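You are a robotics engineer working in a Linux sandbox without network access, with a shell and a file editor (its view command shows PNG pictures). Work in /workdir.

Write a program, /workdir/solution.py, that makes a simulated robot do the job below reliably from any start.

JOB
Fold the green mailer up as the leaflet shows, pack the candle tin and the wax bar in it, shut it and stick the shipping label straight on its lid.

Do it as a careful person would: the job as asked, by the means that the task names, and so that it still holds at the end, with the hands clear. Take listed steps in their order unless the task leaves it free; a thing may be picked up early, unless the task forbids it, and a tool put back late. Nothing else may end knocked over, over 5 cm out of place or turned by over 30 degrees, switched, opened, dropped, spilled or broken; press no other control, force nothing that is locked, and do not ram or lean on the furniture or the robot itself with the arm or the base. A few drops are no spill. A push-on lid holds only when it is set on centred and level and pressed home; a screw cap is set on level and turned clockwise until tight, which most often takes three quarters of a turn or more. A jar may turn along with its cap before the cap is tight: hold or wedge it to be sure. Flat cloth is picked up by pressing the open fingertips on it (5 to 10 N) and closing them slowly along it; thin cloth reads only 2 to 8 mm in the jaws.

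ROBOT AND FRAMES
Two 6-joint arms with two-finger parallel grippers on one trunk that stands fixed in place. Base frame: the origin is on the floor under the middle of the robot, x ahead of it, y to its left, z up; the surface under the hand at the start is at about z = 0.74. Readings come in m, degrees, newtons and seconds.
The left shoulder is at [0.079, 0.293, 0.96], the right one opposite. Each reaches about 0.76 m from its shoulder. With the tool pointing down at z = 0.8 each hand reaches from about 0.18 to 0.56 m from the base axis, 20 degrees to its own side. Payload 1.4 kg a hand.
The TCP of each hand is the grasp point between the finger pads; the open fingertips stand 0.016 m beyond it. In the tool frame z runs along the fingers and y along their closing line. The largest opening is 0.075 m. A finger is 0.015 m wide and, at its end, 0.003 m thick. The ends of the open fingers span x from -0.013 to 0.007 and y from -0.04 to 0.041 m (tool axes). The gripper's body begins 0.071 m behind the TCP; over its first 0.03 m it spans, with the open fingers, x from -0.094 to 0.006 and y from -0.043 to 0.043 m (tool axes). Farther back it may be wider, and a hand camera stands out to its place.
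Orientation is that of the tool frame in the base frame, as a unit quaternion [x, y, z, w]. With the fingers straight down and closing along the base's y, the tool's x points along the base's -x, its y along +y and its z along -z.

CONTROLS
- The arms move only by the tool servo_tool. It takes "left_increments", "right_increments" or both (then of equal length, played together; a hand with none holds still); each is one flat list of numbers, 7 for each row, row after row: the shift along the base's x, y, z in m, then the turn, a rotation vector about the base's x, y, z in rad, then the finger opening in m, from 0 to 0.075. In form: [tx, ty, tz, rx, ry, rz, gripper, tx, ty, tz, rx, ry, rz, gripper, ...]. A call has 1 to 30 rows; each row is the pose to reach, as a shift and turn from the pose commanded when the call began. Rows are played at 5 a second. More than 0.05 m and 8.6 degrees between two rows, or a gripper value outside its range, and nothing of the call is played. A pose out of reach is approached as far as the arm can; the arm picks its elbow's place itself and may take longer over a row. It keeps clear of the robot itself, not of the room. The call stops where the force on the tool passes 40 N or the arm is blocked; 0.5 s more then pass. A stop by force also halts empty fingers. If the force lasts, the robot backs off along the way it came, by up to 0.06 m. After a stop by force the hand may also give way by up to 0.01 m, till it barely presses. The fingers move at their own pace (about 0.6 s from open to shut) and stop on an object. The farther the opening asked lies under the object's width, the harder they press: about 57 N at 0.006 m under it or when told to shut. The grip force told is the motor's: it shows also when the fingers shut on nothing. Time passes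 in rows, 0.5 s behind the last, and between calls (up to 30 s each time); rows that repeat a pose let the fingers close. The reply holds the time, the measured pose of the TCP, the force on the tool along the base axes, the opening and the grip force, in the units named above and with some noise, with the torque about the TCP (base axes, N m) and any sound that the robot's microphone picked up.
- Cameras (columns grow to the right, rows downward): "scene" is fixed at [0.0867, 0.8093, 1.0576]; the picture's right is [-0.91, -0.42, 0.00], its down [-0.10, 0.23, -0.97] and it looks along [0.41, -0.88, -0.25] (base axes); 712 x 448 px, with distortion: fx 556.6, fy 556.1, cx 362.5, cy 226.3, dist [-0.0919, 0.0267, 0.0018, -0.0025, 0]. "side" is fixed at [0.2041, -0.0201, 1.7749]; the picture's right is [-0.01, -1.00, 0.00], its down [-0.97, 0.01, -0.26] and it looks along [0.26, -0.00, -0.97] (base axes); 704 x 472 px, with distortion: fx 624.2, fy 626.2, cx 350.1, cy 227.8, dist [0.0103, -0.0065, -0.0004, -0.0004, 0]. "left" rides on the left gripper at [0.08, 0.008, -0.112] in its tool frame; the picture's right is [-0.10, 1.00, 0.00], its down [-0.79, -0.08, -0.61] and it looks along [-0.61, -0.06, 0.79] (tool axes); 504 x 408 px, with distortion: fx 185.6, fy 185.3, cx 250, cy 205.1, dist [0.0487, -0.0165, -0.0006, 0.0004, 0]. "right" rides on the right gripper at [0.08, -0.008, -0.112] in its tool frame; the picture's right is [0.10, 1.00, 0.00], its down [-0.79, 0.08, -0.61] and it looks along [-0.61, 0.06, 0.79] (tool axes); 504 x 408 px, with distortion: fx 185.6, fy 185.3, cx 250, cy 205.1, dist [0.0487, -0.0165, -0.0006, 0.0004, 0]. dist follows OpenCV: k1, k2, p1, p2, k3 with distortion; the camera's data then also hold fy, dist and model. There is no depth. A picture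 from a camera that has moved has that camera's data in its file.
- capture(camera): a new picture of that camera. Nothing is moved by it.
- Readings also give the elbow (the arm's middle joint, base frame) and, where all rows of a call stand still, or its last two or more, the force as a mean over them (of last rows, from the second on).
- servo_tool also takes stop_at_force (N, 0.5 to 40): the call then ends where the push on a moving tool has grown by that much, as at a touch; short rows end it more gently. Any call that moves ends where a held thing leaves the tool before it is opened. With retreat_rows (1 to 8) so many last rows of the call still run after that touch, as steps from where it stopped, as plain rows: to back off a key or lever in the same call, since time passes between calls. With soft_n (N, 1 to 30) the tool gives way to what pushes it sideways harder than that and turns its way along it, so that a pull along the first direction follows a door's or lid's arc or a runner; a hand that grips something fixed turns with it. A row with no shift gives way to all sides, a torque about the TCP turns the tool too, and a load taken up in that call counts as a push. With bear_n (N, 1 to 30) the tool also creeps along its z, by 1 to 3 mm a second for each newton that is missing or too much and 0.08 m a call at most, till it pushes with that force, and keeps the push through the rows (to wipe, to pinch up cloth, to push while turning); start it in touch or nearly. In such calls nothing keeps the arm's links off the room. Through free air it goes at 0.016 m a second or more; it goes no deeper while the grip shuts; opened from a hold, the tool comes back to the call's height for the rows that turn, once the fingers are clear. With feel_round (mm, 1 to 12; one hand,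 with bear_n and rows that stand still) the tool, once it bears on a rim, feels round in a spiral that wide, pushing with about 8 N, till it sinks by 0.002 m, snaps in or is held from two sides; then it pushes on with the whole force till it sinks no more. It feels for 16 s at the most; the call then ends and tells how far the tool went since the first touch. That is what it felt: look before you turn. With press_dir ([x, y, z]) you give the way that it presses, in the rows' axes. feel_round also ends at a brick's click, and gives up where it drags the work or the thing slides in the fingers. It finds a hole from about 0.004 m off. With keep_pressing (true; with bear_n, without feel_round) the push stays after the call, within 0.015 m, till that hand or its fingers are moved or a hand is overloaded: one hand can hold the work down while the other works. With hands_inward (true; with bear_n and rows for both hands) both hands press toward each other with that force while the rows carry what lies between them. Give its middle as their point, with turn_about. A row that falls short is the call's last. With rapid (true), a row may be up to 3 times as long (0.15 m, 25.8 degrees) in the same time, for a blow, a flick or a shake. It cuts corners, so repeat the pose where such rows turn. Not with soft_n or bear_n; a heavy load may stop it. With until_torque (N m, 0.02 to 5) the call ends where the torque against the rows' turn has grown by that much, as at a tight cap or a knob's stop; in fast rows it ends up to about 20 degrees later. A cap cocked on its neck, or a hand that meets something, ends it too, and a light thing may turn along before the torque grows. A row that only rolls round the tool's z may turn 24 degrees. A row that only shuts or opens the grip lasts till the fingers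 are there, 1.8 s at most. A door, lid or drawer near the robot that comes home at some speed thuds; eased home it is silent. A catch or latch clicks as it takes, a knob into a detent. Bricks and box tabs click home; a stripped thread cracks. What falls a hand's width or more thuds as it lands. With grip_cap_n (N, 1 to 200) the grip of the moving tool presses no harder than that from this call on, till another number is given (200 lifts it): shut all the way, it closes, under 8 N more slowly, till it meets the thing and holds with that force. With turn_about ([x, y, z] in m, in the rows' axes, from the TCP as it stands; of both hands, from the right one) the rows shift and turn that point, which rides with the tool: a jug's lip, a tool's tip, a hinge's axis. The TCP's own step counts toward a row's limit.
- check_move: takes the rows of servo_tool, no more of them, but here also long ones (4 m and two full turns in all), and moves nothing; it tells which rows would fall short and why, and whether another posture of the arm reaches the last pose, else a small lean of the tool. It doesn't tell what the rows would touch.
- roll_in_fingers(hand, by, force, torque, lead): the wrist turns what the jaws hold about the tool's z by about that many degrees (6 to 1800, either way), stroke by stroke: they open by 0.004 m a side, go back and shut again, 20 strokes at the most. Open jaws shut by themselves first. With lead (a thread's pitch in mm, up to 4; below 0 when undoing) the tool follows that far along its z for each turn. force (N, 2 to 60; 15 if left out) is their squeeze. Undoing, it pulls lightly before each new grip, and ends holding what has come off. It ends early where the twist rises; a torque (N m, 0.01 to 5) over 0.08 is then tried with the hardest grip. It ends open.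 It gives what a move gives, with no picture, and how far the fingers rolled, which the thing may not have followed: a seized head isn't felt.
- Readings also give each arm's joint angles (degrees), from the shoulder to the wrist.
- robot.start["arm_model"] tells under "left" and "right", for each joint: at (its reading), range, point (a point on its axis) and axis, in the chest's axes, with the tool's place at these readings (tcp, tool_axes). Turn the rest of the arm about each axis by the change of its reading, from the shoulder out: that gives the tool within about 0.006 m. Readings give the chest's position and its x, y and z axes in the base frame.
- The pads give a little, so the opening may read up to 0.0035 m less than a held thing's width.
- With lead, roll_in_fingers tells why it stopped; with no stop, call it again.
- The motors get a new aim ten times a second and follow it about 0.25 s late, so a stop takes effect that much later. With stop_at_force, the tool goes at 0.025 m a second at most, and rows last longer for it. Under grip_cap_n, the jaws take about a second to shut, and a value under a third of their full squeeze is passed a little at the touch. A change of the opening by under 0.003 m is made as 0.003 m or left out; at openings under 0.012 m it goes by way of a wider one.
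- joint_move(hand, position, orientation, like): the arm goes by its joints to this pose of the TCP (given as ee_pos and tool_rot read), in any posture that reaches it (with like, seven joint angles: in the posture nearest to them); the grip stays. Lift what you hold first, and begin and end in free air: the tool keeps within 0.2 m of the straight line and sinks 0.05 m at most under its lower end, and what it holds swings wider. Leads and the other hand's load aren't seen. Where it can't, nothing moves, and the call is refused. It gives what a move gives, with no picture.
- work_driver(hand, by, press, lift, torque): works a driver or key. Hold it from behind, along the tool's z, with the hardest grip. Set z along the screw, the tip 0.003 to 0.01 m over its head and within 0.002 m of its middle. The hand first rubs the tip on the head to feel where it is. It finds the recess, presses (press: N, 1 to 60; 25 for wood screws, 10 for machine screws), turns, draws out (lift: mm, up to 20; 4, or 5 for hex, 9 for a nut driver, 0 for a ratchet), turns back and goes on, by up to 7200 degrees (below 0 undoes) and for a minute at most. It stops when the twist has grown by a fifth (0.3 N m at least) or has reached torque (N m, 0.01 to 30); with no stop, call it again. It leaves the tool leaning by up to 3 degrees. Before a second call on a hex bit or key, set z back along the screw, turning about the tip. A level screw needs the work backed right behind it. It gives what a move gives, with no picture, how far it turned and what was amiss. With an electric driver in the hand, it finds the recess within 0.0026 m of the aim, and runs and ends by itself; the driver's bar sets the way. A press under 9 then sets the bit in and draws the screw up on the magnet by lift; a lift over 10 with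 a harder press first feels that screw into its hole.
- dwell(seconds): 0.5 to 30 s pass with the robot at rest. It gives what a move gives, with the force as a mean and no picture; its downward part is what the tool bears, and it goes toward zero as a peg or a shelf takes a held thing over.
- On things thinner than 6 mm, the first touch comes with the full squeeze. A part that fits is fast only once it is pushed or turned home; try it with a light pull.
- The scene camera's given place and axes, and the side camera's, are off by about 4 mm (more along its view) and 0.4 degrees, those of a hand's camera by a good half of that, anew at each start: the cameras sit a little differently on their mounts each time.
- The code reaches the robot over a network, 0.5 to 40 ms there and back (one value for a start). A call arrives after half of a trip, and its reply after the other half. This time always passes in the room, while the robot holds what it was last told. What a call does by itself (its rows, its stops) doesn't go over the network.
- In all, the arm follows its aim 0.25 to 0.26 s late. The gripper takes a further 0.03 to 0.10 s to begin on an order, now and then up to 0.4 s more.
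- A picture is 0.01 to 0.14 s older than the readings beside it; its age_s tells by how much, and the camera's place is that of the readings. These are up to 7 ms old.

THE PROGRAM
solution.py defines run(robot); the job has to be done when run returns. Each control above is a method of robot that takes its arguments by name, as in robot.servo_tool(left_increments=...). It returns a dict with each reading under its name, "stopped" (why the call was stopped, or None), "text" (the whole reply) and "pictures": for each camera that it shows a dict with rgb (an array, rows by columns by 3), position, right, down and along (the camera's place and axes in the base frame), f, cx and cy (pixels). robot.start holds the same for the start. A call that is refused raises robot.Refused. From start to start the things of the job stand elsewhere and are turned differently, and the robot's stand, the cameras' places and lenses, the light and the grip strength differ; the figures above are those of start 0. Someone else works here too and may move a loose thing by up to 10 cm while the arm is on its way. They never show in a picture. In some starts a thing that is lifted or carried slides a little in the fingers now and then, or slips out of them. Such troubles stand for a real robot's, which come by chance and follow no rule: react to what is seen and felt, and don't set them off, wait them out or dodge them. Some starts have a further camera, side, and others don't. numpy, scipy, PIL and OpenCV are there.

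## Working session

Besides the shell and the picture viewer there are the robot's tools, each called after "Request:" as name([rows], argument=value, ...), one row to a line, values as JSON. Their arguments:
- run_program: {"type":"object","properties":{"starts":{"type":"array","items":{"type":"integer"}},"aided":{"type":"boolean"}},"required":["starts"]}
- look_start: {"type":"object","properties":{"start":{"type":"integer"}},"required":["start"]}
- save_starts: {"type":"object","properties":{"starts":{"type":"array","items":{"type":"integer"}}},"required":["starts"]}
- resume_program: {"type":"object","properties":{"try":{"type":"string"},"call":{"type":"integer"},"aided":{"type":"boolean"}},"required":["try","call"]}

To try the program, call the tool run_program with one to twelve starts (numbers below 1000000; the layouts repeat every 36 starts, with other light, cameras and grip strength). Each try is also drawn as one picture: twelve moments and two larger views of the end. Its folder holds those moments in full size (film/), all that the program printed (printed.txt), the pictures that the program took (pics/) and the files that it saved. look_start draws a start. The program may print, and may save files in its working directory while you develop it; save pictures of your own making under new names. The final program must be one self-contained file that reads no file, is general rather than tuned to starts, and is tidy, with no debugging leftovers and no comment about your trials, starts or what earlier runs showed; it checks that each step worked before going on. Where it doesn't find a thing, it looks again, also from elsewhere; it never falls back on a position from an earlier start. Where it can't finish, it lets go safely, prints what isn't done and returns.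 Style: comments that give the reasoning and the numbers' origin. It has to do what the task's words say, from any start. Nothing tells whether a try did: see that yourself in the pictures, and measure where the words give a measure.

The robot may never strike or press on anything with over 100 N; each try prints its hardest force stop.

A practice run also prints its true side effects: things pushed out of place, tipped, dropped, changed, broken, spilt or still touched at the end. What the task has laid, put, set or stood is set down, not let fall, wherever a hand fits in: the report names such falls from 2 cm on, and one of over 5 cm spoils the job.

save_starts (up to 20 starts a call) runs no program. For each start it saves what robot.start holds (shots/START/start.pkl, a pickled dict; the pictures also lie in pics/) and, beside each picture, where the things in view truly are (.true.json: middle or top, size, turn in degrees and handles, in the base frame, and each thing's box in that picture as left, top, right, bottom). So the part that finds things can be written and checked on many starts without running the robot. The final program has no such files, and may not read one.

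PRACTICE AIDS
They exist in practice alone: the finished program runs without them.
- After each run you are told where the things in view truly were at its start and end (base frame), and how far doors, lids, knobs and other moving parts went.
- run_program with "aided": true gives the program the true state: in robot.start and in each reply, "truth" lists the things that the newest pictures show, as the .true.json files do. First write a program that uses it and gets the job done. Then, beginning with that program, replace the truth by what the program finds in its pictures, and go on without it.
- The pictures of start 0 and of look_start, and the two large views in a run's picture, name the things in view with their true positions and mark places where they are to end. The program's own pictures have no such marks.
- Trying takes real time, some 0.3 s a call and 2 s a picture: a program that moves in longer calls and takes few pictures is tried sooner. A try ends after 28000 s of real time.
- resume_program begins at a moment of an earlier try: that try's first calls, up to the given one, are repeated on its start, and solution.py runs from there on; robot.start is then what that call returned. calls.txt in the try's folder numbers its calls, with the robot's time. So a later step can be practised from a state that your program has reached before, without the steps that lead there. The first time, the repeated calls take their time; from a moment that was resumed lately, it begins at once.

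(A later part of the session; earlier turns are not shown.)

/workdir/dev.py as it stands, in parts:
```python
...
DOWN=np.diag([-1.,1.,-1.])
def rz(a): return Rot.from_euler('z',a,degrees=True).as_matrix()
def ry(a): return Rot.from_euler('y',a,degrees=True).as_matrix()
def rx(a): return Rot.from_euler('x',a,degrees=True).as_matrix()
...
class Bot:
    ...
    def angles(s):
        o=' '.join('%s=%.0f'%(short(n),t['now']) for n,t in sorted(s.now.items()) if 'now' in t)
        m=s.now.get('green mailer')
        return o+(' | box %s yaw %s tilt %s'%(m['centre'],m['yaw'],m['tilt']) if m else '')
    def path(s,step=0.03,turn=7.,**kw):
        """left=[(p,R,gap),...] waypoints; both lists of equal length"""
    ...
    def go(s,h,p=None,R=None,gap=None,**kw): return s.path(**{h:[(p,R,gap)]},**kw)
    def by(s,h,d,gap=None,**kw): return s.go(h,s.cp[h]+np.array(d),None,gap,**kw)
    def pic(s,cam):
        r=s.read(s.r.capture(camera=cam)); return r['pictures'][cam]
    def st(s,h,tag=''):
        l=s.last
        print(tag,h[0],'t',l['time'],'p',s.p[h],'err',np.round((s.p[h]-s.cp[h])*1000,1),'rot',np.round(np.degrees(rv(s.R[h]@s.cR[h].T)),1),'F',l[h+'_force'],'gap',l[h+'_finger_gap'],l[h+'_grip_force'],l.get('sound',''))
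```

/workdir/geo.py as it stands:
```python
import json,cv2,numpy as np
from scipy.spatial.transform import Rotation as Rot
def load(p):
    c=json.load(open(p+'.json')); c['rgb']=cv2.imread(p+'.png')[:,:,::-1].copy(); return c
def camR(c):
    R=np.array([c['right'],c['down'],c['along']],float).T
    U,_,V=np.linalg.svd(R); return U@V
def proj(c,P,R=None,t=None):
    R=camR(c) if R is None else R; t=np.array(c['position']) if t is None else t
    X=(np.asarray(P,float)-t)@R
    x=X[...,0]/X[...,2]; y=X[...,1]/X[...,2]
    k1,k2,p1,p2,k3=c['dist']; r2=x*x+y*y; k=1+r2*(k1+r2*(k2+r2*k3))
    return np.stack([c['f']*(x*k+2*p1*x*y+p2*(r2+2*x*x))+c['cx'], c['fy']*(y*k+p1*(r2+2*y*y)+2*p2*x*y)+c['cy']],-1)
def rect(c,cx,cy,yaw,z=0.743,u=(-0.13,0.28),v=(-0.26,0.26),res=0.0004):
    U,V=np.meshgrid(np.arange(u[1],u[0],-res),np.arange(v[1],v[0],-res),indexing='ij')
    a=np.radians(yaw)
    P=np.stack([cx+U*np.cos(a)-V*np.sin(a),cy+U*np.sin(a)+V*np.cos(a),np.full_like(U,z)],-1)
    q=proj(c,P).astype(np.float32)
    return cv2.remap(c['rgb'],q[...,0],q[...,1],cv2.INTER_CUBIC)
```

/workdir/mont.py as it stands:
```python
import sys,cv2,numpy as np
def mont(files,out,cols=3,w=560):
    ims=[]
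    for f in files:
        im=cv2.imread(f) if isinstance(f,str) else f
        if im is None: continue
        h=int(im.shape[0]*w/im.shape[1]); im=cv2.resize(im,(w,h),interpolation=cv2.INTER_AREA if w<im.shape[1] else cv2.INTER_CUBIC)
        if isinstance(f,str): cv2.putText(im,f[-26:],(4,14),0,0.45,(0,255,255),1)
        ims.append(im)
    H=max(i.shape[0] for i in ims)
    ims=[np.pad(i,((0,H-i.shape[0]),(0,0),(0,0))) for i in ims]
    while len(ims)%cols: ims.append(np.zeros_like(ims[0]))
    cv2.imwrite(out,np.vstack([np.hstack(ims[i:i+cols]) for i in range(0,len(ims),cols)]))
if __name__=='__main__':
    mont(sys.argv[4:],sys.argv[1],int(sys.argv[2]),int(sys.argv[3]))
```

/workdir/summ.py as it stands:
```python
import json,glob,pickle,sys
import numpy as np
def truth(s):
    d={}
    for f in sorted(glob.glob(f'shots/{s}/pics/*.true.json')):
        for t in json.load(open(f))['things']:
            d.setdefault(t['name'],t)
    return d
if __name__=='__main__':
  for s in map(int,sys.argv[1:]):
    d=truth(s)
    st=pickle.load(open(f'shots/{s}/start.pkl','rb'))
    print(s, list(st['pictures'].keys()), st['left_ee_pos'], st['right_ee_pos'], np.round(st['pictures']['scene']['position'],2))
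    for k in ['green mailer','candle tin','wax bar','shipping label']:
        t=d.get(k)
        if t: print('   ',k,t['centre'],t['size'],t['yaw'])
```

```bash
cd /workdir
cat > pnp0.py <<'E'
import numpy as np, cv2, pickle, sys
from geo import *
from scipy.optimize import least_squares
from scipy.ndimage import map_coordinates
np.set_printoptions(precision=2,suppress=True,linewidth=170)
HALF=np.array([(255,0),(255,57),(253.5,64.7),(249,71),(242.7,75.5),(235,77),(199,77),(199,82.5),(191,82.5),(173,136),(148,136),(136,127),(125,115),(116,100),(111,85),(109,83),(109,90),(106,93),(106,108),(91,132),(52,132),(50,128),(50,93),(48,93),(48,156.5),(44,156.5),(41.5,224),(-41.5,224),(-44,156.5),(-48,156.5),(-48,93),(-50,93),(-50,128),(-52,132),(-91,132),(-106,108),(-106,93),(-109.5,90),(-109.5,11),(-101,7),(-98.5,0)])/1000
OUT=np.vstack([HALF,HALF[::-1][1:-1]*[1,-1]])
def samples(step=0.004):
    P=[];N=[]
    for a,b in zip(OUT,np.roll(OUT,-1,0)):
        L=np.linalg.norm(b-a)
        if L<0.007: continue
        if abs(abs(a[0])-0.049)<0.0015 and abs(abs(b[0])-0.049)<0.0015:
            if abs(a[0])>0.049: continue
            lo=0.137 if max(abs(a[1]),abs(b[1]))>0.15 else 0
            a=np.array([a[0],np.sign(a[1])*max(abs(a[1]),lo)]); b=np.array([b[0],np.sign(b[1])*max(abs(b[1]),lo)]); L=np.linalg.norm(b-a)
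        t=(b-a)/L; n=np.array([t[1],-t[0]])
        k=max(1,int((L-0.003)/step))
        for s in (np.arange(k)+0.5)/k:
            P.append(a+t*(0.0015+s*(L-0.003))); N.append(n)
    return np.array(P),np.array(N)
SP,SN=samples()
def feat(rgb):
    f=cv2.GaussianBlur(rgb.astype(np.float32),(0,0),0.6)
    return (f[...,1]-f[...,0])/(f.sum(-1)+30)*3
def fit(c,box,show=None):
    F=feat(c['rgb']); V=c['rgb'].astype(float).mean(-1)
    a=np.radians(box[2]); Rb=np.array([[np.cos(a),-np.sin(a)],[np.sin(a),np.cos(a)]])
    P=np.c_[SP@Rb.T+box[:2],np.full(len(SP),0.7425)]; N=np.c_[SN@Rb.T,np.zeros(len(SP))]
    R0=camR(c); t0=np.array(c['position'])
    # side faces that are seen end at the table
    facing=((t0-P)*N).sum(1)>0
    P[facing,2]=0.7408
    x=np.zeros(6)
    def pose(x): return Rot.from_rotvec(x[3:]).as_matrix()@R0,t0+x[:3]
    for rng in (22,16,10,6,3,2,2):
        R,t=pose(x); q=proj(c,P,R,t); n=proj(c,P+N*0.001,R,t)-q
        T=np.cross([0,0,1],N); tg=proj(c,P+T*0.001,R,t)-q; tg/=np.linalg.norm(tg,axis=1)[:,None]
        nn=np.c_[tg[:,1],-tg[:,0]]; nn*=np.sign((nn*n).sum(1))[:,None]
        s=np.arange(-rng-3,rng+3.01,0.5)
        xy=q[:,None]+s[None,:,None]*nn[:,None]
        pr=map_coordinates(F,[xy[...,1],xy[...,0]],order=1,cval=np.nan)
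        g=pr[:,:-6]-pr[:,6:]; sc=s[3:-3]
        g=np.where((pr[:,:-6]>0.15)&(pr[:,6:]<-0.08),g,0); g=np.nan_to_num(g)
        i=g.argmax(1); ok=(g.max(1)>0.3)&(((P-t)@R)[:,2]>0.03)&(np.hypot(*((P-t)@R)[:,:2].T)/((P-t)@R)[:,2]<1.7)
        off=np.zeros(len(P))
        for k in np.where(ok)[0]:
            w=pr[k,i[k]:i[k]+7]; hi,lo=w[0],w[-1]
            off[k]=sc[i[k]]-1.5+0.5*(np.clip((w-lo)/(hi-lo),0,1).sum()-0.5)
        m=q+off[:,None]*nn
        def res(x):
            R,t=pose(x); return np.r_[((proj(c,P[ok],R,t)-m[ok])*nn[ok]).sum(1),x[:3]/0.01,x[3:]/0.1]
        r=least_squares(res,x,loss='cauchy',f_scale=max(0.5,rng/4),x_scale=0.01); x=r.x
    e=res(x)[:-6]
    R,t=pose(x)
    if show is not None:
        im=cv2.resize(c['rgb'][:,:,::-1],None,fx=2,fy=2,interpolation=cv2.INTER_CUBIC)
        for p,o in zip(proj(c,P,R,t),ok):
            if np.abs(p).max()<2000: cv2.circle(im,(int(p[0]*2+1),int(p[1]*2+1)),1,(0,0,255) if o else (255,0,0),-1)
        show.append(im)
    J=r.jac; C=np.linalg.inv(J.T@J)*0.25
    return R,t,ok.sum(),np.median(np.abs(e))*1.48,C,(np.where(ok)[0],e)
if __name__=='__main__':
    from mont import mont
    for run in sys.argv[1:]:
        am,tr,log=pickle.load(open(f'runs/{run}/log.pkl','rb'))
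        m=tr['green mailer']; box=np.array([*m['centre'][:2],m['yaw']+90])
        L,Rr=np.array(tr['green mailer left inner wall']['handles'][0]),np.array(tr['green mailer right inner wall']['handles'][0])
        box[2]=np.degrees(np.arctan2(*(L-Rr)[[1,0]]))-90
        show=[];out=[]
        for h,c,l in log:
            R,t,n,e,C,_=fit(c,box,show)
            dR=R@camR(c).T
            if h in('left','right'):
                p=np.array(l[h+'_ee_pos']); pt=t+dR@(p-c['position'])
                print(h[0],n,'%.2f'%e,'tcp',(pt-p)*1000,'rot',np.degrees(Rot.from_matrix(dR).as_rotvec()),'sd',np.sqrt(np.diag(C))[:3]*1000,np.array(l[h+'_joint angles'])[[0,1,3,4,5,6]].round())
                out.append((h,c,l,R,t,C,n,e))
            else: print(h,n,e,(t-c['position'])*1000,np.degrees(Rot.from_matrix(dR).as_rotvec()))
        pickle.dump((am,out),open(f'runs/{run}/fit.pkl','wb'))
        mont(show[2:8],'v/a.png',3,600)
E
python3 pnp0.py 005_start0
```

```text
side 303 0.14386005623102985 [10.79 -1.26  0.44] [-0.08  0.37  0.1 ]
scene 280 0.22028661823320708 [-2.59  7.46 -2.23] [-0.41  0.02 -0.02]
l 132 0.26 tcp [-1.75 10.33  0.32] rot [0.01 1.74 0.75] sd [0.44 0.25 0.49] [ 28.  26. 108.  30.  85. -71.]
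l 181 0.25 tcp [-3.65  7.36 -0.85] rot [ 0.64  1.   -1.82] sd [0.28 0.23 0.33] [ 24.  24. 109.  25.  74.  -5.]
l 141 0.19 tcp [6.16 1.51 1.9 ] rot [-0.86 -0.07 -1.03] sd [0.47 0.85 0.49] [36. 53. 58. 83. 91. 57.]
l 157 0.17 tcp [0.96 6.59 0.41] rot [0.21 1.27 0.96] sd [0.44 0.28 0.43] [ 27.  29.  90.  59.  68. -53.]
l 164 0.17 tcp [-1.85 10.6  -2.59] rot [ 0.43  2.74 -0.05] sd [0.51 0.26 0.44] [ 36.  16. 107.  36.  75. -64.]
l 127 0.23 tcp [-2.14  0.71 -0.75] rot [-0.09  1.41 -1.99] sd [0.52 0.91 0.79] [ 31.  43.  69.  54. 116.  18.]
l 93 0.27 tcp [-4.28  9.89 -3.14] rot [ 1.89  1.39 -0.99] sd [0.68 0.84 0.39] [34. 49. 67. 47. 84. 64.]
l 126 0.21 tcp [-0.72  6.2   1.35] rot [0.73 1.84 0.98] sd [0.44 0.66 0.45] [ 47.  40.  82.  59. 104. -24.]
l 113 0.19 tcp [-4.57  5.42 -1.35] rot [ 0.78  1.84 -2.04] sd [0.63 1.07 1.05] [ 33.  44.  64.  54. 105.  11.]
l 177 0.33 tcp [-2.53  5.09  0.77] rot [ 0.77  1.26 -0.15] sd [0.47 0.54 0.51] [28. 34. 81. 51. 95.  7.]
l 181 0.25 tcp [-0.48  9.69  0.57] rot [ 1.4   0.63 -0.92] sd [0.27 0.51 0.34] [42. 43. 75. 50. 83. 28.]
l 157 0.23 tcp [-9.95  8.29 -3.98] rot [0.97 3.2  0.05] sd [0.23 0.31 0.21] [ 34.  34. 100.  15.  90.   2.]
l 151 0.28 tcp [-0.89  6.89 -2.31] rot [-0.35  1.77  0.01] sd [0.4  0.32 0.37] [ 40.  30. 102.  27. 107. -40.]
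l 137 0.15 tcp [ 4.12  7.17 -3.49] rot [ 0.33 -0.28  0.27] sd [0.45 0.27 0.39] [ 29.  70.  26.  72.  66. -58.]
l 127 0.15 tcp [ 6.01  5.23 -0.83] rot [-0.37  0.81 -0.32] sd [1.25 0.79 1.  ] [ 40.  62.  45.  83.  72. -52.]
l 148 0.21 tcp [-4.2   1.43  1.01] rot [-0.25  2.17 -1.77] sd [0.48 0.6  0.6 ] [ 33.  26.  95.  54. 105.   8.]
l 143 0.24 tcp [ 0.4   1.69 -1.99] rot [-0.98  0.75  0.18] sd [0.3  0.46 0.23] [ 49.  71.  38.  81. 124.   9.]
l 137 0.21 tcp [-2.56 12.15 -5.3 ] rot [1.48 1.46 0.63] sd [0.5  0.17 0.19] [ 33.  33. 101.  12.  76. -52.]
l 163 0.26 tcp [-1.43  4.28  2.37] rot [ 0.01  0.51 -1.59] sd [0.28 0.22 0.24] [30. 35. 94. 38. 86. -3.]
l 120 0.22 tcp [-0.11  1.88 -1.58] rot [-1.08  1.28 -1.32] sd [0.57 1.02 0.73] [ 34.  55.  50.  65. 116.  17.]
l 106 0.22 tcp [2.04 6.61 1.73] rot [0.33 0.98 1.14] sd [0.63 0.73 1.05] [ 35.  27.  97.  56.  93. -42.]
l 80 0.16 tcp [ 4.45 11.66 -1.33] rot [ 0.64 -0.26 -0.76] sd [1.15 1.05 2.18] [ 40.  53.  53.  72.  62. -16.]
r 142 0.16 tcp [-6.47 -5.46  1.29] rot [ 0.26 -0.28 -2.67] sd [0.43 0.5  0.73] [ 51.  35.  99.  39. 119. -25.]
r 176 0.11 tcp [-10.26 -11.78  -5.54] rot [-0.35  1.8  -3.42] sd [0.33 0.26 0.36] [ 21.  20. 115.   3.  81. -53.]
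r 184 0.08 tcp [-0.3   0.03  0.19] rot [ 1.1  -1.18 -1.01] sd [0.29 0.44 0.49] [ 51.  44.  82.  50. 115.  -8.]
r 183 0.13 tcp [ -7.89 -12.01  -4.17] rot [-1.03  0.77 -2.55] sd [0.42 0.7  0.52] [ 52.  31.  91.  33. 112. -12.]
r 185 0.14 tcp [-5.11 -1.23 -1.12] rot [ 0.64 -1.16 -1.71] sd [0.26 0.31 0.44] [ 44.  43.  88.  45. 133.   8.]
r 155 0.09 tcp [-4.3  -8.26 -0.61] rot [ 0.77 -1.2  -3.46] sd [0.46 0.51 0.53] [ 54.  33. 100.  35. 125. -46.]
r 117 0.10 tcp [ -3.7  -11.49  -0.39] rot [-0.81 -0.31 -3.27] sd [1.25 0.6  0.39] [ 41.  47.  75.  33.  90. -60.]
r 182 0.07 tcp [-3.64 -3.22 -2.56] rot [ 0.7   0.56 -1.03] sd [0.32 0.41 0.4 ] [ 54.  30. 104.  30. 116. -45.]
r 134 0.08 tcp [-6.91 -1.66  0.88] rot [-0.13  0.21 -0.85] sd [0.28 0.77 0.33] [ 27.  37.  91.  26. 106.  36.]
r 198 0.17 tcp [ 2.53 -6.59  1.39] rot [-0.76  0.08 -3.55] sd [0.35 0.15 0.21] [ 23.  57.  56.  73.  66. -62.]
r 147 0.15 tcp [-6.16 -2.45 -1.22] rot [ 1.05  0.81 -1.82] sd [1.05 0.47 0.38] [ 37.  40.  94.  42. 127. -49.]
r 204 0.10 tcp [-2.02 -2.9   1.24] rot [-1.42 -0.67 -1.45] sd [0.47 0.46 0.33] [36. 43. 72. 66. 97. -5.]
r 161 0.09 tcp [-2.69 -8.15  0.58] rot [-0.79  0.45 -3.7 ] sd [1.19 0.78 0.49] [ 38.  48.  64.  59.  84. -62.]
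r 209 0.19 tcp [-6.38 -7.13 -2.62] rot [-0.2   1.13 -1.18] sd [0.12 0.46 0.28] [ 44.  21. 131. -18.  93.  63.]
r 197 0.10 tcp [ 0.52  6.65 -4.21] rot [ 2.11 -1.6  -2.16] sd [0.43 0.66 0.29] [ 53.  59.  43.  77. 130.  68.]
r 220 0.12 tcp [-2.75 -1.88  1.52] rot [-1.04 -1.16 -3.74] sd [0.33 0.51 0.29] [43. 47. 64. 65. 96.  2.]
r 174 0.12 tcp [-8.71 -5.64  1.85] rot [-0.07  0.78 -3.88] sd [0.34 0.36 0.38] [ 38.  20. 116.  31. 100. -59.]
r 210 0.08 tcp [-5.51 -5.97 -0.69] rot [-0.08  0.25 -0.94] sd [0.25 0.29 0.48] [ 47.  23. 112.  22. 113. -16.]
r 152 0.27 tcp [ 3.36 -5.93 -0.29] rot [-0.16 -0.48 -2.82] sd [1.7  0.67 0.47] [ 33.  61.  32.  68.  66. -46.]
r 174 0.10 tcp [ 0.2  -0.81  1.26] rot [-0.27  0.05 -1.89] sd [0.57 0.57 0.49] [ 41.  50.  62.  74.  94. -18.]
r 253 0.11 tcp [ 2.37 -6.95  1.12] rot [-1.67 -0.07 -3.98] sd [0.31 0.17 0.24] [ 17.  53.  57.  81.  66. -90.]
r 207 0.07 tcp [-4.97 -2.24 -1.3 ] rot [ 0.74  0.42 -0.48] sd [0.35 0.38 0.56] [ 50.  35.  93.  43. 121. -14.]
```

View /workdir/v/a.png

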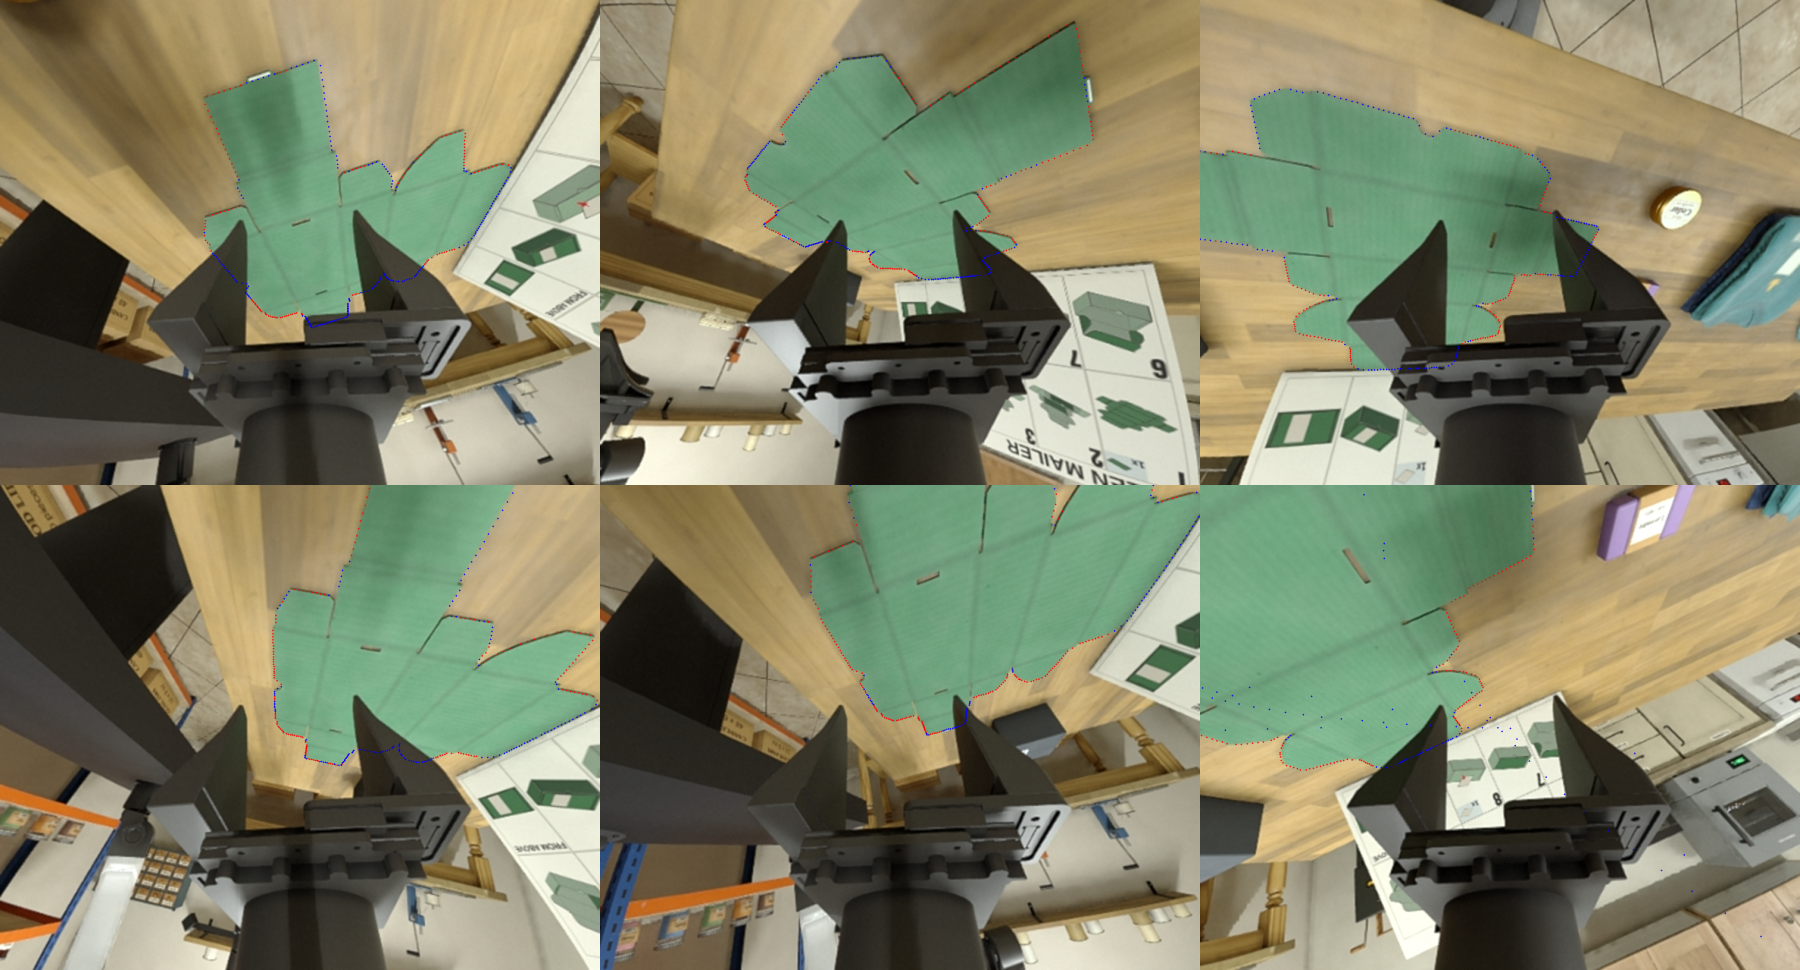

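```bash
cd /workdir; python3 pnp0.py 005_start2 | head -2; cat > kin0.py <<'E'
import numpy as np,pickle,sys
from geo import *
np.set_printoptions(precision=2,suppress=True,linewidth=170)
IDX=[0,1,3,4,5,6]
def fk(m,q):
    R=np.eye(3);t=np.zeros(3);ax=[];pt=[]
    for j in IDX:
        a=R@np.array(m['axis'][j]);a/=np.linalg.norm(a);p=R@np.array(m['point'][j])+t
        ax.append(a);pt.append(p+[0,0,0.96])
        D=Rot.from_rotvec(a*np.radians(q[j]-m['at'][j])).as_matrix()
        R=D@R;t=D@(t-p)+p
    return R@np.array(m['tcp'])+t+[0,0,0.96],R@np.array(m['tool_axes']).T,np.array(ax),np.array(pt)
if __name__=='__main__':
  for run in sys.argv[1:]:
    am,out=pickle.load(open(f'runs/{run}/fit.pkl','rb'))
    for h in('left','right'):
        D=[o for o in out if o[0]==h]
        for model in ('off','off+grav','off+grav+back','off+grav+back+cyc'):
            A=[];y=[];W=[];T=[];qp=None;E=[]
            for _,c,l,R,t,C,n,e in D:
                q=np.array(l[h+'_joint angles']);p,Rt,ax,pt=fk(am[h],q)
                E.append(p-l[h+'_ee_pos'])
                t0=np.array(c['position'])
                J=np.vstack([np.cross(ax,t0-pt).T,ax.T])
                com=p+Rt@[-0.04,0,-0.12]
                tau=np.einsum('ij,ij->i',ax,np.cross(com-pt,[0,0,-1]))
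                sg=np.sign(q-(qp if qp is not None else q))[IDX];qp=q
                cols=[J,np.kron(np.eye(2),Rt)*np.r_[[0.1]*3,[0.2]*3],np.r_[np.eye(3),np.zeros((3,3))]*0.03]
                if 'grav' in model: cols+=[J*tau*5,J*np.sign(tau)*0.5]
                if 'back' in model: cols.append(J*sg*0.5)
                if 'cyc' in model: cols+=[J*np.sin(np.radians(q[IDX])),J*np.cos(np.radians(q[IDX]))]
                A.append(np.hstack(cols));y.append(np.r_[t-t0,Rot.from_matrix(R@camR(c).T).as_rotvec()])
                W.append(np.linalg.inv(np.linalg.cholesky(C+np.diag([3e-4]*3+[1e-3]*3)**2)))
                d=p-t0;T.append(np.c_[np.eye(3),-np.cross(np.eye(3),d)*-1*-1*-1].copy());T[-1][:,3:]=np.cross(np.eye(3),d).T
            def solve(ii):
                M=np.vstack([W[i]@A[i] for i in ii]+[np.eye(A[0].shape[1])/0.02]);b=np.r_[np.concatenate([W[i]@y[i] for i in ii]),np.zeros(A[0].shape[1])]
                return np.linalg.lstsq(M,b,rcond=None)[0]
            N=len(A);x=solve(range(N))
            r=np.array([(lambda e:np.r_[T[i]@e*1000,np.degrees(e[3:])])(y[i]-A[i]@solve([k for k in range(N) if k!=i])) for i in range(N)])
            print(run,h,model,'LOO rms',np.sqrt((r**2).mean(0)))
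            if model=='off+grav+back': print(np.degrees(x[:6]),x[6:9]*100,np.degrees(x[9:12])*.2,'\n grav',np.degrees(x[15:21])*5,'sg',np.degrees(x[21:27])*.5,'back',np.degrees(x[27:33])*.5)
        print('fk err',np.abs(E).max(0)*1000)
E
python3 kin0.py 005_start0 005_start2
```

```text
side 309 0.10419815642336366 [0.18 0.94 5.62] [-0.05  0.17 -0.16]
scene 186 0.08582366236886972 [  3.64 -10.02  -1.42] [ 0.05 -0.16 -0.14]
005_start0 left off LOO rms [2.25 2.14 1.35 0.9  0.96 1.05]
005_start0 left off+grav LOO rms [2.22 1.97 1.31 0.57 0.8  1.07]
005_start0 left off+grav+back LOO rms [2.25 1.74 1.11 0.56 0.66 0.55]
[-0.23  0.65  0.07  0.16 -0.51 -0.54] [ 2.9   0.22 -3.68] [-0.01 -0.17  0.01] 
 grav [-0.    0.15 -0.56 25.39 11.58  6.43] sg [ 0.    0.16  0.02 -0.3   0.12  0.02] back [-0.21 -0.03  0.07 -0.43 -0.49 -0.78]
005_start0 left off+grav+back+cyc LOO rms [2.27 1.95 1.52 0.56 0.71 0.51]
fk err [0.45 0.59 0.71]
005_start0 right off LOO rms [1.92 2.51 1.36 0.84 0.86 1.19]
005_start0 right off+grav LOO rms [2.1  2.47 1.8  0.71 0.78 1.28]
005_start0 right off+grav+back LOO rms [1.87 2.59 1.58 0.71 0.59 0.65]
[-0.77  0.67  0.08 -1.29  0.31  1.7 ] [ 2.53  0.98 -5.1 ] [0.12 0.12 0.  ] 
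 grav [ -0.    -1.99   4.84   7.79   7.14 -21.7 ] sg [ 0.    0.17  0.02 -0.53 -0.1  -0.02] back [-0.02 -0.08  0.02 -0.67 -0.51 -0.97]
005_start0 right off+grav+back+cyc LOO rms [1.89 2.93 1.62 0.71 0.62 0.6 ]
fk err [0.44 0.57 0.55]
005_start2 left off LOO rms [3.95 2.76 4.09 0.64 0.97 0.35]
005_start2 left off+grav LOO rms [4.02 3.13 4.56 0.77 1.06 0.35]
005_start2 left off+grav+back LOO rms [4.13 3.26 4.76 0.78 1.07 0.23]
[ 1.17  0.33 -4.73 -4.32  3.64 -3.34] [-3.38 -1.86 -0.43] [-0.39 -0.16  0.23] 
 grav [ -0.    -5.12  30.97 -10.6   17.75   8.86] sg [ 0.    0.08 -1.18  0.47 -0.05  0.04] back [-0.05 -0.05  0.07  0.09 -0.07 -0.26]
005_start2 left off+grav+back+cyc LOO rms [3.87 3.06 5.46 0.73 1.17 0.26]
fk err [0.4  0.59 0.61]
005_start2 right off LOO rms [2.94 4.33 4.6  0.87 0.81 0.44]
005_start2 right off+grav LOO rms [3.4  4.47 5.14 1.01 1.03 0.51]
005_start2 right off+grav+back LOO rms [4.19 4.56 5.25 1.03 1.12 0.33]
[-0.93  0.76 -0.64  4.53  0.26  2.13] [ 3.7   1.07 -6.44] [ 0.26 -0.2   0.07] 
 grav [ -0.     3.37  -8.28   9.31 -19.98  20.43] sg [ 0.    0.19 -0.16  0.02  0.06 -0.24] back [-0.13 -0.1  -0.04  0.23 -0.21 -0.47]
005_start2 right off+grav+back+cyc LOO rms [3.61 3.69 4.54 0.87 0.92 0.38]
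fk err [0.5  0.75 0.61]
```

```bash
cd /workdir
cat >> dev.py <<'E'
import sys
def quiet():
    sys.stdout=open('log.txt','w',buffering=1)
TIP=np.array([0,0,0.016])
def tcp(tip,R,loc=TIP): return np.array(tip)-R@loc
E
cat > solution.py <<'E'
import sys; sys.path.insert(0,'/workdir')
from dev import *
def run(robot):
    quiet()
    b=Bot(robot)
    C=np.array([0.432,-0.019,0.74])
    RL=rx(-25)@DOWN
    b.path(left=[(tcp(C+[0.0,0.055,0.05],RL),RL,0)],right=[(C+[-0.13,-0.15,0.12],rz(60)@DOWN,0)])
    b.go('left',tcp(C+[0.0,0.055,0.015],RL)); b.st('left')
    for i in range(9):
        b.by('left',[0,0,-0.004]); b.st('left')
    RR=rx(15)@ry(-10)@rz(90)@DOWN
    b.go('right',tcp(C+[-0.125,-0.06,0.03],RR),RR); b.st('right')
    for i in range(9):
        b.by('right',[0,0,-0.004]); b.st('right')
    b.pic('scene'); b.pic('right')
    for i in range(9):
        b.by('right',[0.004,0,0]); b.st('right'); print(b.angles())
    b.pic('scene'); b.pic('right')
    for i in range(10):
        b.by('right',[0.001,0,0.004]); b.st('right'); print(b.angles())
    b.pic('scene'); b.pic('right')
E
```

```text
(no output)
```

Request:
run_program(starts=[0], aided=true)

```text
start 0: the program ran to its end; ended at 32 s after 46 calls; force stops 1, the hardest at 41 N; side effects: sp mailer is still touched; picture: runs/006_start0/film.png
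truly, at the start (base frame, m): green mailer middle [0.432, -0.019, 0.741], turned -91.0 degrees; candle tin middle [0.351, 0.291, 0.75], turned -88.0 degrees; green mailer inside top [0.436, -0.02, 0.743], turned -91.0 degrees; wax bar middle [0.488, 0.309, 0.749], turned -94.0 degrees; shipping label middle [0.538, -0.319, 0.815], turned -87.0 degrees; green mailer right front ear middle [0.354, -0.128, 0.741], turned to -0.0 degrees (shut 90.0, open 0.0); green mailer front wall middle [0.354, -0.018, 0.741], turned to 0.0 degrees (shut 90.0, open 0.0); green mailer left inner wall middle [0.435, 0.174, 0.741], turned to -0.0 degrees (shut 90.0, open 0.0); green mailer left front ear middle [0.358, 0.092, 0.741], turned to -0.0 degrees (shut 90.0, open 0.0); green mailer left wall top middle [0.435, 0.14, 0.741], turned to -0.0 degrees (shut 90.0, open 0.0); green mailer left outer wall middle [0.434, 0.106, 0.741], turned to -0.0 degrees (shut 90.0, open 0.0); green mailer right outer wall middle [0.43, -0.144, 0.741], turned to -0.0 degrees (shut 90.0, open 0.0); green mailer right wall top middle [0.43, -0.179, 0.741], turned to -0.0 degrees (shut 90.0, open 0.0); green mailer right inner wall middle [0.429, -0.213, 0.741], turned to -0.0 degrees (shut 90.0, open 0.0); green mailer left back ear middle [0.51, 0.089, 0.741], turned to 0.0 degrees (shut 90.0, open 0.0); green mailer right back ear middle [0.507, -0.131, 0.741], turned to 0.0 degrees (shut 90.0, open 0.0)
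truly, at the end (base frame, m): green mailer middle [0.432, -0.025, 0.741], turned -91.0 degrees; candle tin middle [0.351, 0.291, 0.75], turned -88.0 degrees; green mailer inside top [0.436, -0.025, 0.743], turned -91.0 degrees; wax bar middle [0.488, 0.309, 0.749], turned -94.0 degrees; shipping label middle [0.538, -0.319, 0.815], turned -87.0 degrees; green mailer left outer wall middle [0.434, 0.1, 0.742], turned to 0.0 degrees (shut 90.0, open 0.0); green mailer right front ear middle [0.354, -0.134, 0.742], turned to 0.0 degrees (shut 90.0, open 0.0); green mailer left front ear middle [0.357, 0.087, 0.742], turned to 0.0 degrees (shut 90.0, open 0.0); green mailer left back ear middle [0.51, 0.084, 0.742], turned to 0.0 degrees (shut 90.0, open 0.0); green mailer left wall top middle [0.434, 0.135, 0.742], turned to -0.0 degrees (shut 90.0, open 0.0); green mailer front wall middle [0.354, -0.023, 0.742], turned to 0.0 degrees (shut 90.0, open 0.0); green mailer back wall middle [0.51, -0.026, 0.741], turned to -0.0 degrees (shut 90.0, open 0.0); green mailer left inner wall middle [0.435, 0.169, 0.742], turned to -0.0 degrees (shut 90.0, open 0.0); green mailer right outer wall middle [0.43, -0.15, 0.742], turned to 0.1 degrees (shut 90.0, open 0.0); green mailer right wall top middle [0.429, -0.184, 0.742], turned to 0.0 degrees (shut 90.0, open 0.0); green mailer left lid wing middle [0.587, 0.078, 0.742], turned to 0.0 degrees (shut 90.0, open 0.0)
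truly, parts that move: green mailer right front ear turns from 90 (shut) to 0 (open) degrees: -0 at the start, -0 to -0 on the way, 0 at the end; green mailer front wall turns from 90 (shut) to 0 (open) degrees: 0 at the start, 0 to 0 on the way, 0 at the end; green mailer left inner wall turns from 90 (shut) to 0 (open) degrees: -0 at the start, -0 to -0 on the way, -0 at the end; green mailer left front ear turns from 90 (shut) to 0 (open) degrees: -0 at the start, -0 to -0 on the way, 0 at the end; green mailer left wall top turns from 90 (shut) to 0 (open) degrees: -0 at the start, -0 to -0 on the way, -0 at the end; green mailer left outer wall turns from 90 (shut) to 0 (open) degrees: -0 at the start, -0 to -0 on the way, 0 at the end; green mailer right outer wall turns from 90 (shut) to 0 (open) degrees: -0 at the start, -0 to 0.1 on the way, 0.1 at the end; green mailer right wall top turns from 90 (shut) to 0 (open) degrees: -0 at the start, -0 to -0 on the way, 0 at the end
```

```bash
cd /workdir; cat > last.sh <<'E'
#!/bin/bash
ls -d /workdir/runs/* | tail -1
E
chmod +x last.sh; R=$(./last.sh); echo $R; sed -e 's/L[a-z]*=-\?0 //g; s/R[a-z]*=-\?0 //g' $R/log.txt; python3 mont.py v/a.png 4 480 $(ls $R/pics/*.png | tail -6)
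```

```text
/workdir/runs/006_start0
 l t 3.3 p [0.4297 0.0459 0.771 ] err [-2.3  3.1  1.5] rot [ 1.   0.2 -0. ] F [-2.3, 0.6, 1.4] gap 0.0 43.3 
 l t 4.0 p [0.4308 0.0442 0.7662] err [-1.2  1.4  0.7] rot [ 0.8 -0.  -0.2] F [-2.4, 0.9, 1.6] gap 0.0 43.8 
 l t 4.7 p [0.4309 0.0451 0.7615] err [-1.1  2.3 -0. ] rot [ 0.8  0.1 -0.2] F [-4.3, 1.9, 1.8] gap 0.0 43.7 
 l t 5.5 p [0.4315 0.0448 0.759 ] err [-0.5  2.   1.5] rot [ 0.8 -0.  -0.2] F [-1.0, 0.8, 1.5] gap 0.0 43.8 
 l t 6.2 p [0.4307 0.0439 0.7576] err [-1.3  1.1  4.1] rot [ 0.   0.4 -0.2] F [-4.3, 5.0, 7.7] gap 0.0 43.8 
 l t 6.9 p [0.4305 0.0433 0.757 ] err [-1.5  0.5  7.5] rot [-0.4  0.8 -0.2] F [-3.8, 5.2, 12.2] gap 0.0 43.6 
 l t 7.6 p [0.4304 0.0432 0.7562] err [-1.6  0.4 10.7] rot [-0.8  1.1 -0.1] F [-2.8, 7.2, 14.9] gap 0.0 44.0 
 l t 8.3 p [0.4304 0.0434 0.755 ] err [-1.6  0.6 13.5] rot [-1.3  1.6 -0. ] F [-1.2, 9.3, 21.4] gap 0.0 44.4 
 l t 9.1 p [0.4297 0.0429 0.7544] err [-2.3  0.1 16.9] rot [-1.8  2.   0. ] F [0.5, 10.2, 25.4] gap 0.0 43.6 
 l t 9.8 p [0.4289 0.0409 0.7538] err [-3.1 -1.9 20.3] rot [-2.5  2.3 -0. ] F [1.5, 11.4, 27.8] gap 0.0 43.0 
 r t 11.3 p [ 0.2996 -0.0912  0.7847] err [-4.6 -8.1 -0.5] rot [-1.3  1.2 -1.3] F [0.1, -0.7, 1.4] gap 0.0 43.9 
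 r t 12.0 p [ 0.3039 -0.0866  0.7816] err [-0.3 -3.5  0.4] rot [-0.3  0.2 -0.7] F [-0.2, -1.2, 1.3] gap 0.0 44.5 
 r t 12.8 p [ 0.3042 -0.0853  0.7779] err [-0.  -2.2  0.7] rot [-0.2  0.2 -0.6] F [-0.6, -0.9, 2.7] gap 0.0 43.9 
 r t 13.5 p [ 0.3044 -0.0853  0.7743] err [ 0.2 -2.2  1.1] rot [-0.3  0.2 -0.7] F [0.3, 0.4, 3.0] gap 0.0 43.8 
 r t 14.2 p [ 0.3043 -0.086   0.7703] err [ 0.1 -2.9  1.1] rot [-0.3  0.2 -0.7] F [-0.7, 0.5, 1.7] gap 0.0 43.8 
 r t 14.9 p [ 0.3037 -0.086   0.7661] err [-0.5 -2.9  0.9] rot [-0.3  0.2 -0.7] F [-0.6, 0.7, 2.2] gap 0.0 43.2 
 r t 15.6 p [ 0.3042 -0.0853  0.7622] err [-0.  -2.2  1. ] rot [-0.3  0.2 -0.7] F [0.5, -0.3, 1.6] gap 0.0 43.4 
 r t 16.4 p [ 0.3036 -0.0863  0.7585] err [-0.6 -3.2  1.3] rot [-0.4  0.3 -0.7] F [-0.1, -0.3, 3.4] gap 0.0 44.0 
 r t 17.1 p [ 0.3036 -0.087   0.7571] err [-0.6 -3.9  3.9] rot [-0.5  0.4 -0.8] F [-5.7, -3.5, 21.7] gap 0.0 43.7 
 r t 17.8 p [ 0.3027 -0.0881  0.7546] err [-1.5 -5.   5.4] rot [-1.1  0.4 -0.8] F [-6.2, -3.2, 30.2] gap 0.0 44.2 
 r t 18.6 p [ 0.3037 -0.0886  0.7546] err [-4.5 -5.5  5.4] rot [-1.2  1.  -1. ] F [-9.1, -2.7, 31.4] gap 0.0 44.0 
B=0 F=0 | box [0.432, -0.023, 0.741] yaw -91.0 tilt 0
 r t 19.3 p [ 0.3036 -0.0895  0.7534] err [-8.6 -6.4  4.2] rot [-1.3  2.  -1.2] F [-9.5, -3.0, 32.5] gap 0.0 43.9 
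B=0 F=0 | box [0.432, -0.023, 0.741] yaw -91.0 tilt 0
 r t 20.0 p [ 0.3041 -0.0898  0.7534] err [-12.1  -6.7   4.2] rot [-1.4  2.7 -1.3] F [-10.8, -2.7, 34.3] gap 0.0 44.3 
B=0 F=0 | box [0.432, -0.023, 0.741] yaw -91.0 tilt 0
 r t 20.7 p [ 0.3051 -0.0901  0.7536] err [-15.1  -7.    4.4] rot [-1.2  3.6 -1.5] F [-11.2, -3.3, 32.6] gap 0.0 44.0 
B=0 F=0 | box [0.432, -0.024, 0.741] yaw -91.0 tilt 0
 r t 21.5 p [ 0.3056 -0.0904  0.7534] err [-18.6  -7.3   4.2] rot [-1.3  4.7 -1.6] F [-12.4, -2.2, 34.3] gap 0.0 43.8 
B=0 F=0 | box [0.432, -0.024, 0.741] yaw -91.0 tilt 0
 r t 22.2 p [ 0.3059 -0.0905  0.7531] err [-22.3  -7.4   3.9] rot [-1.2  5.7 -1.7] F [-11.5, -2.0, 34.1] gap 0.0 43.4 
B=0 F=0 | box [0.432, -0.024, 0.741] yaw -91.0 tilt 0
 r t 22.9 p [ 0.3064 -0.0908  0.7529] err [-25.8  -7.7   3.7] rot [-1.1  6.6 -1.9] F [-12.3, -2.1, 34.2] gap 0.0 43.8 
B=0 F=0 | box [0.432, -0.024, 0.741] yaw -91.0 tilt 0
STOP stopped in row 1 (right hand): the force on the tool passed its limit at 41 N (the readings are from after the stop); the commanded pose is now the measured one
 r t 23.8 p [ 0.3068 -0.0886  0.757 ] err [0. 0. 0.] rot [0. 0. 0.] F [-0.6, 1.8, 17.6] gap 0.0 0.4 
B=-0 F=0 | box [0.432, -0.024, 0.741] yaw -91.0 tilt 0
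 r t 24.5 p [ 0.3073 -0.0889  0.757 ] err [-3.5 -0.3  0. ] rot [ 0.1  0.4 -0.2] F [-4.5, -1.3, 14.9] gap 0.0003 1.2 
B=0 F=0 | box [0.432, -0.024, 0.741] yaw -91.0 tilt 0
 r t 25.3 p [ 0.3079 -0.0885  0.7579] err [-3.9  0.1 -3.1] rot [ 0.3  0.6 -0.4] F [-4.5, -1.3, 3.3] gap 0.0003 1.7 
B=-0 F=0 | box [0.432, -0.024, 0.741] yaw -91.0 tilt 0
 r t 26.0 p [ 0.3109 -0.0894  0.7597] err [-1.9 -0.8 -5.3] rot [ 0.   0.  -0.4] F [-1.0, 0.4, -3.1] gap 0.0 0.1 
B=-0 F=0 | box [0.432, -0.024, 0.741] yaw -91.0 tilt 0
 r t 26.7 p [ 0.3128 -0.09    0.7641] err [-1.  -1.4 -4.9] rot [ 0.  -0.1 -0.5] F [0.3, 1.1, -2.6] gap 0.0 0.0 
B=-0 F=0 | box [0.432, -0.024, 0.741] yaw -91.0 tilt 0
 r t 27.4 p [ 0.3131 -0.0899  0.7678] err [-1.7 -1.3 -5.2] rot [-0.1 -0.  -0.3] F [-0.9, 0.4, -2.3] gap 0.0 0.1 
B=-0 F=0 | box [0.432, -0.024, 0.741] yaw -91.0 tilt 0
 r t 28.2 p [ 0.3148 -0.0893  0.7718] err [-1.  -0.7 -5.2] rot [-0.1 -0.  -0.3] F [0.6, 0.6, -2.8] gap 0.0 0.1 
B=-0 F=0 | box [0.432, -0.024, 0.741] yaw -91.0 tilt 0
 r t 28.9 p [ 0.315  -0.0895  0.7756] err [-1.8 -0.9 -5.4] rot [ 0.   0.1 -0.5] F [0.1, 0.7, -3.3] gap 0.0 0.1 
B=-0 F=0 | box [0.432, -0.024, 0.741] yaw -91.0 tilt 0
 r t 29.6 p [ 0.3155 -0.0894  0.7797] err [-2.3 -0.8 -5.3] rot [-0.1 -0.  -0.3] F [0.4, -0.2, -3.2] gap 0.0 0.1 
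B=-0 F=0 | box [0.432, -0.024, 0.741] yaw -91.0 tilt 0
 r t 30.3 p [ 0.3185 -0.0895  0.7843] err [-0.3 -0.9 -4.7] rot [ 0.  -0.1 -0.5] F [-1.4, 1.5, -2.8] gap 0.0 0.0 
B=-0 F=0 | box [0.432, -0.025, 0.741] yaw -91.0 tilt 0
 r t 31.1 p [ 0.3185 -0.0899  0.7872] err [-1.3 -1.3 -5.8] rot [-0.1 -0.  -0.5] F [0.2, 0.8, -3.0] gap 0.0 0.0 
B=-0 F=0 | box [0.432, -0.025, 0.741] yaw -91.0 tilt 0
 r t 31.8 p [ 0.3206 -0.0896  0.7912] err [-0.2 -1.  -5.8] rot [-0.1 -0.  -0.5] F [-0.7, 1.9, -2.0] gap 0.0 0.1 
B=-0 F=0 | box [0.432, -0.025, 0.741] yaw -91.0 tilt 0
```

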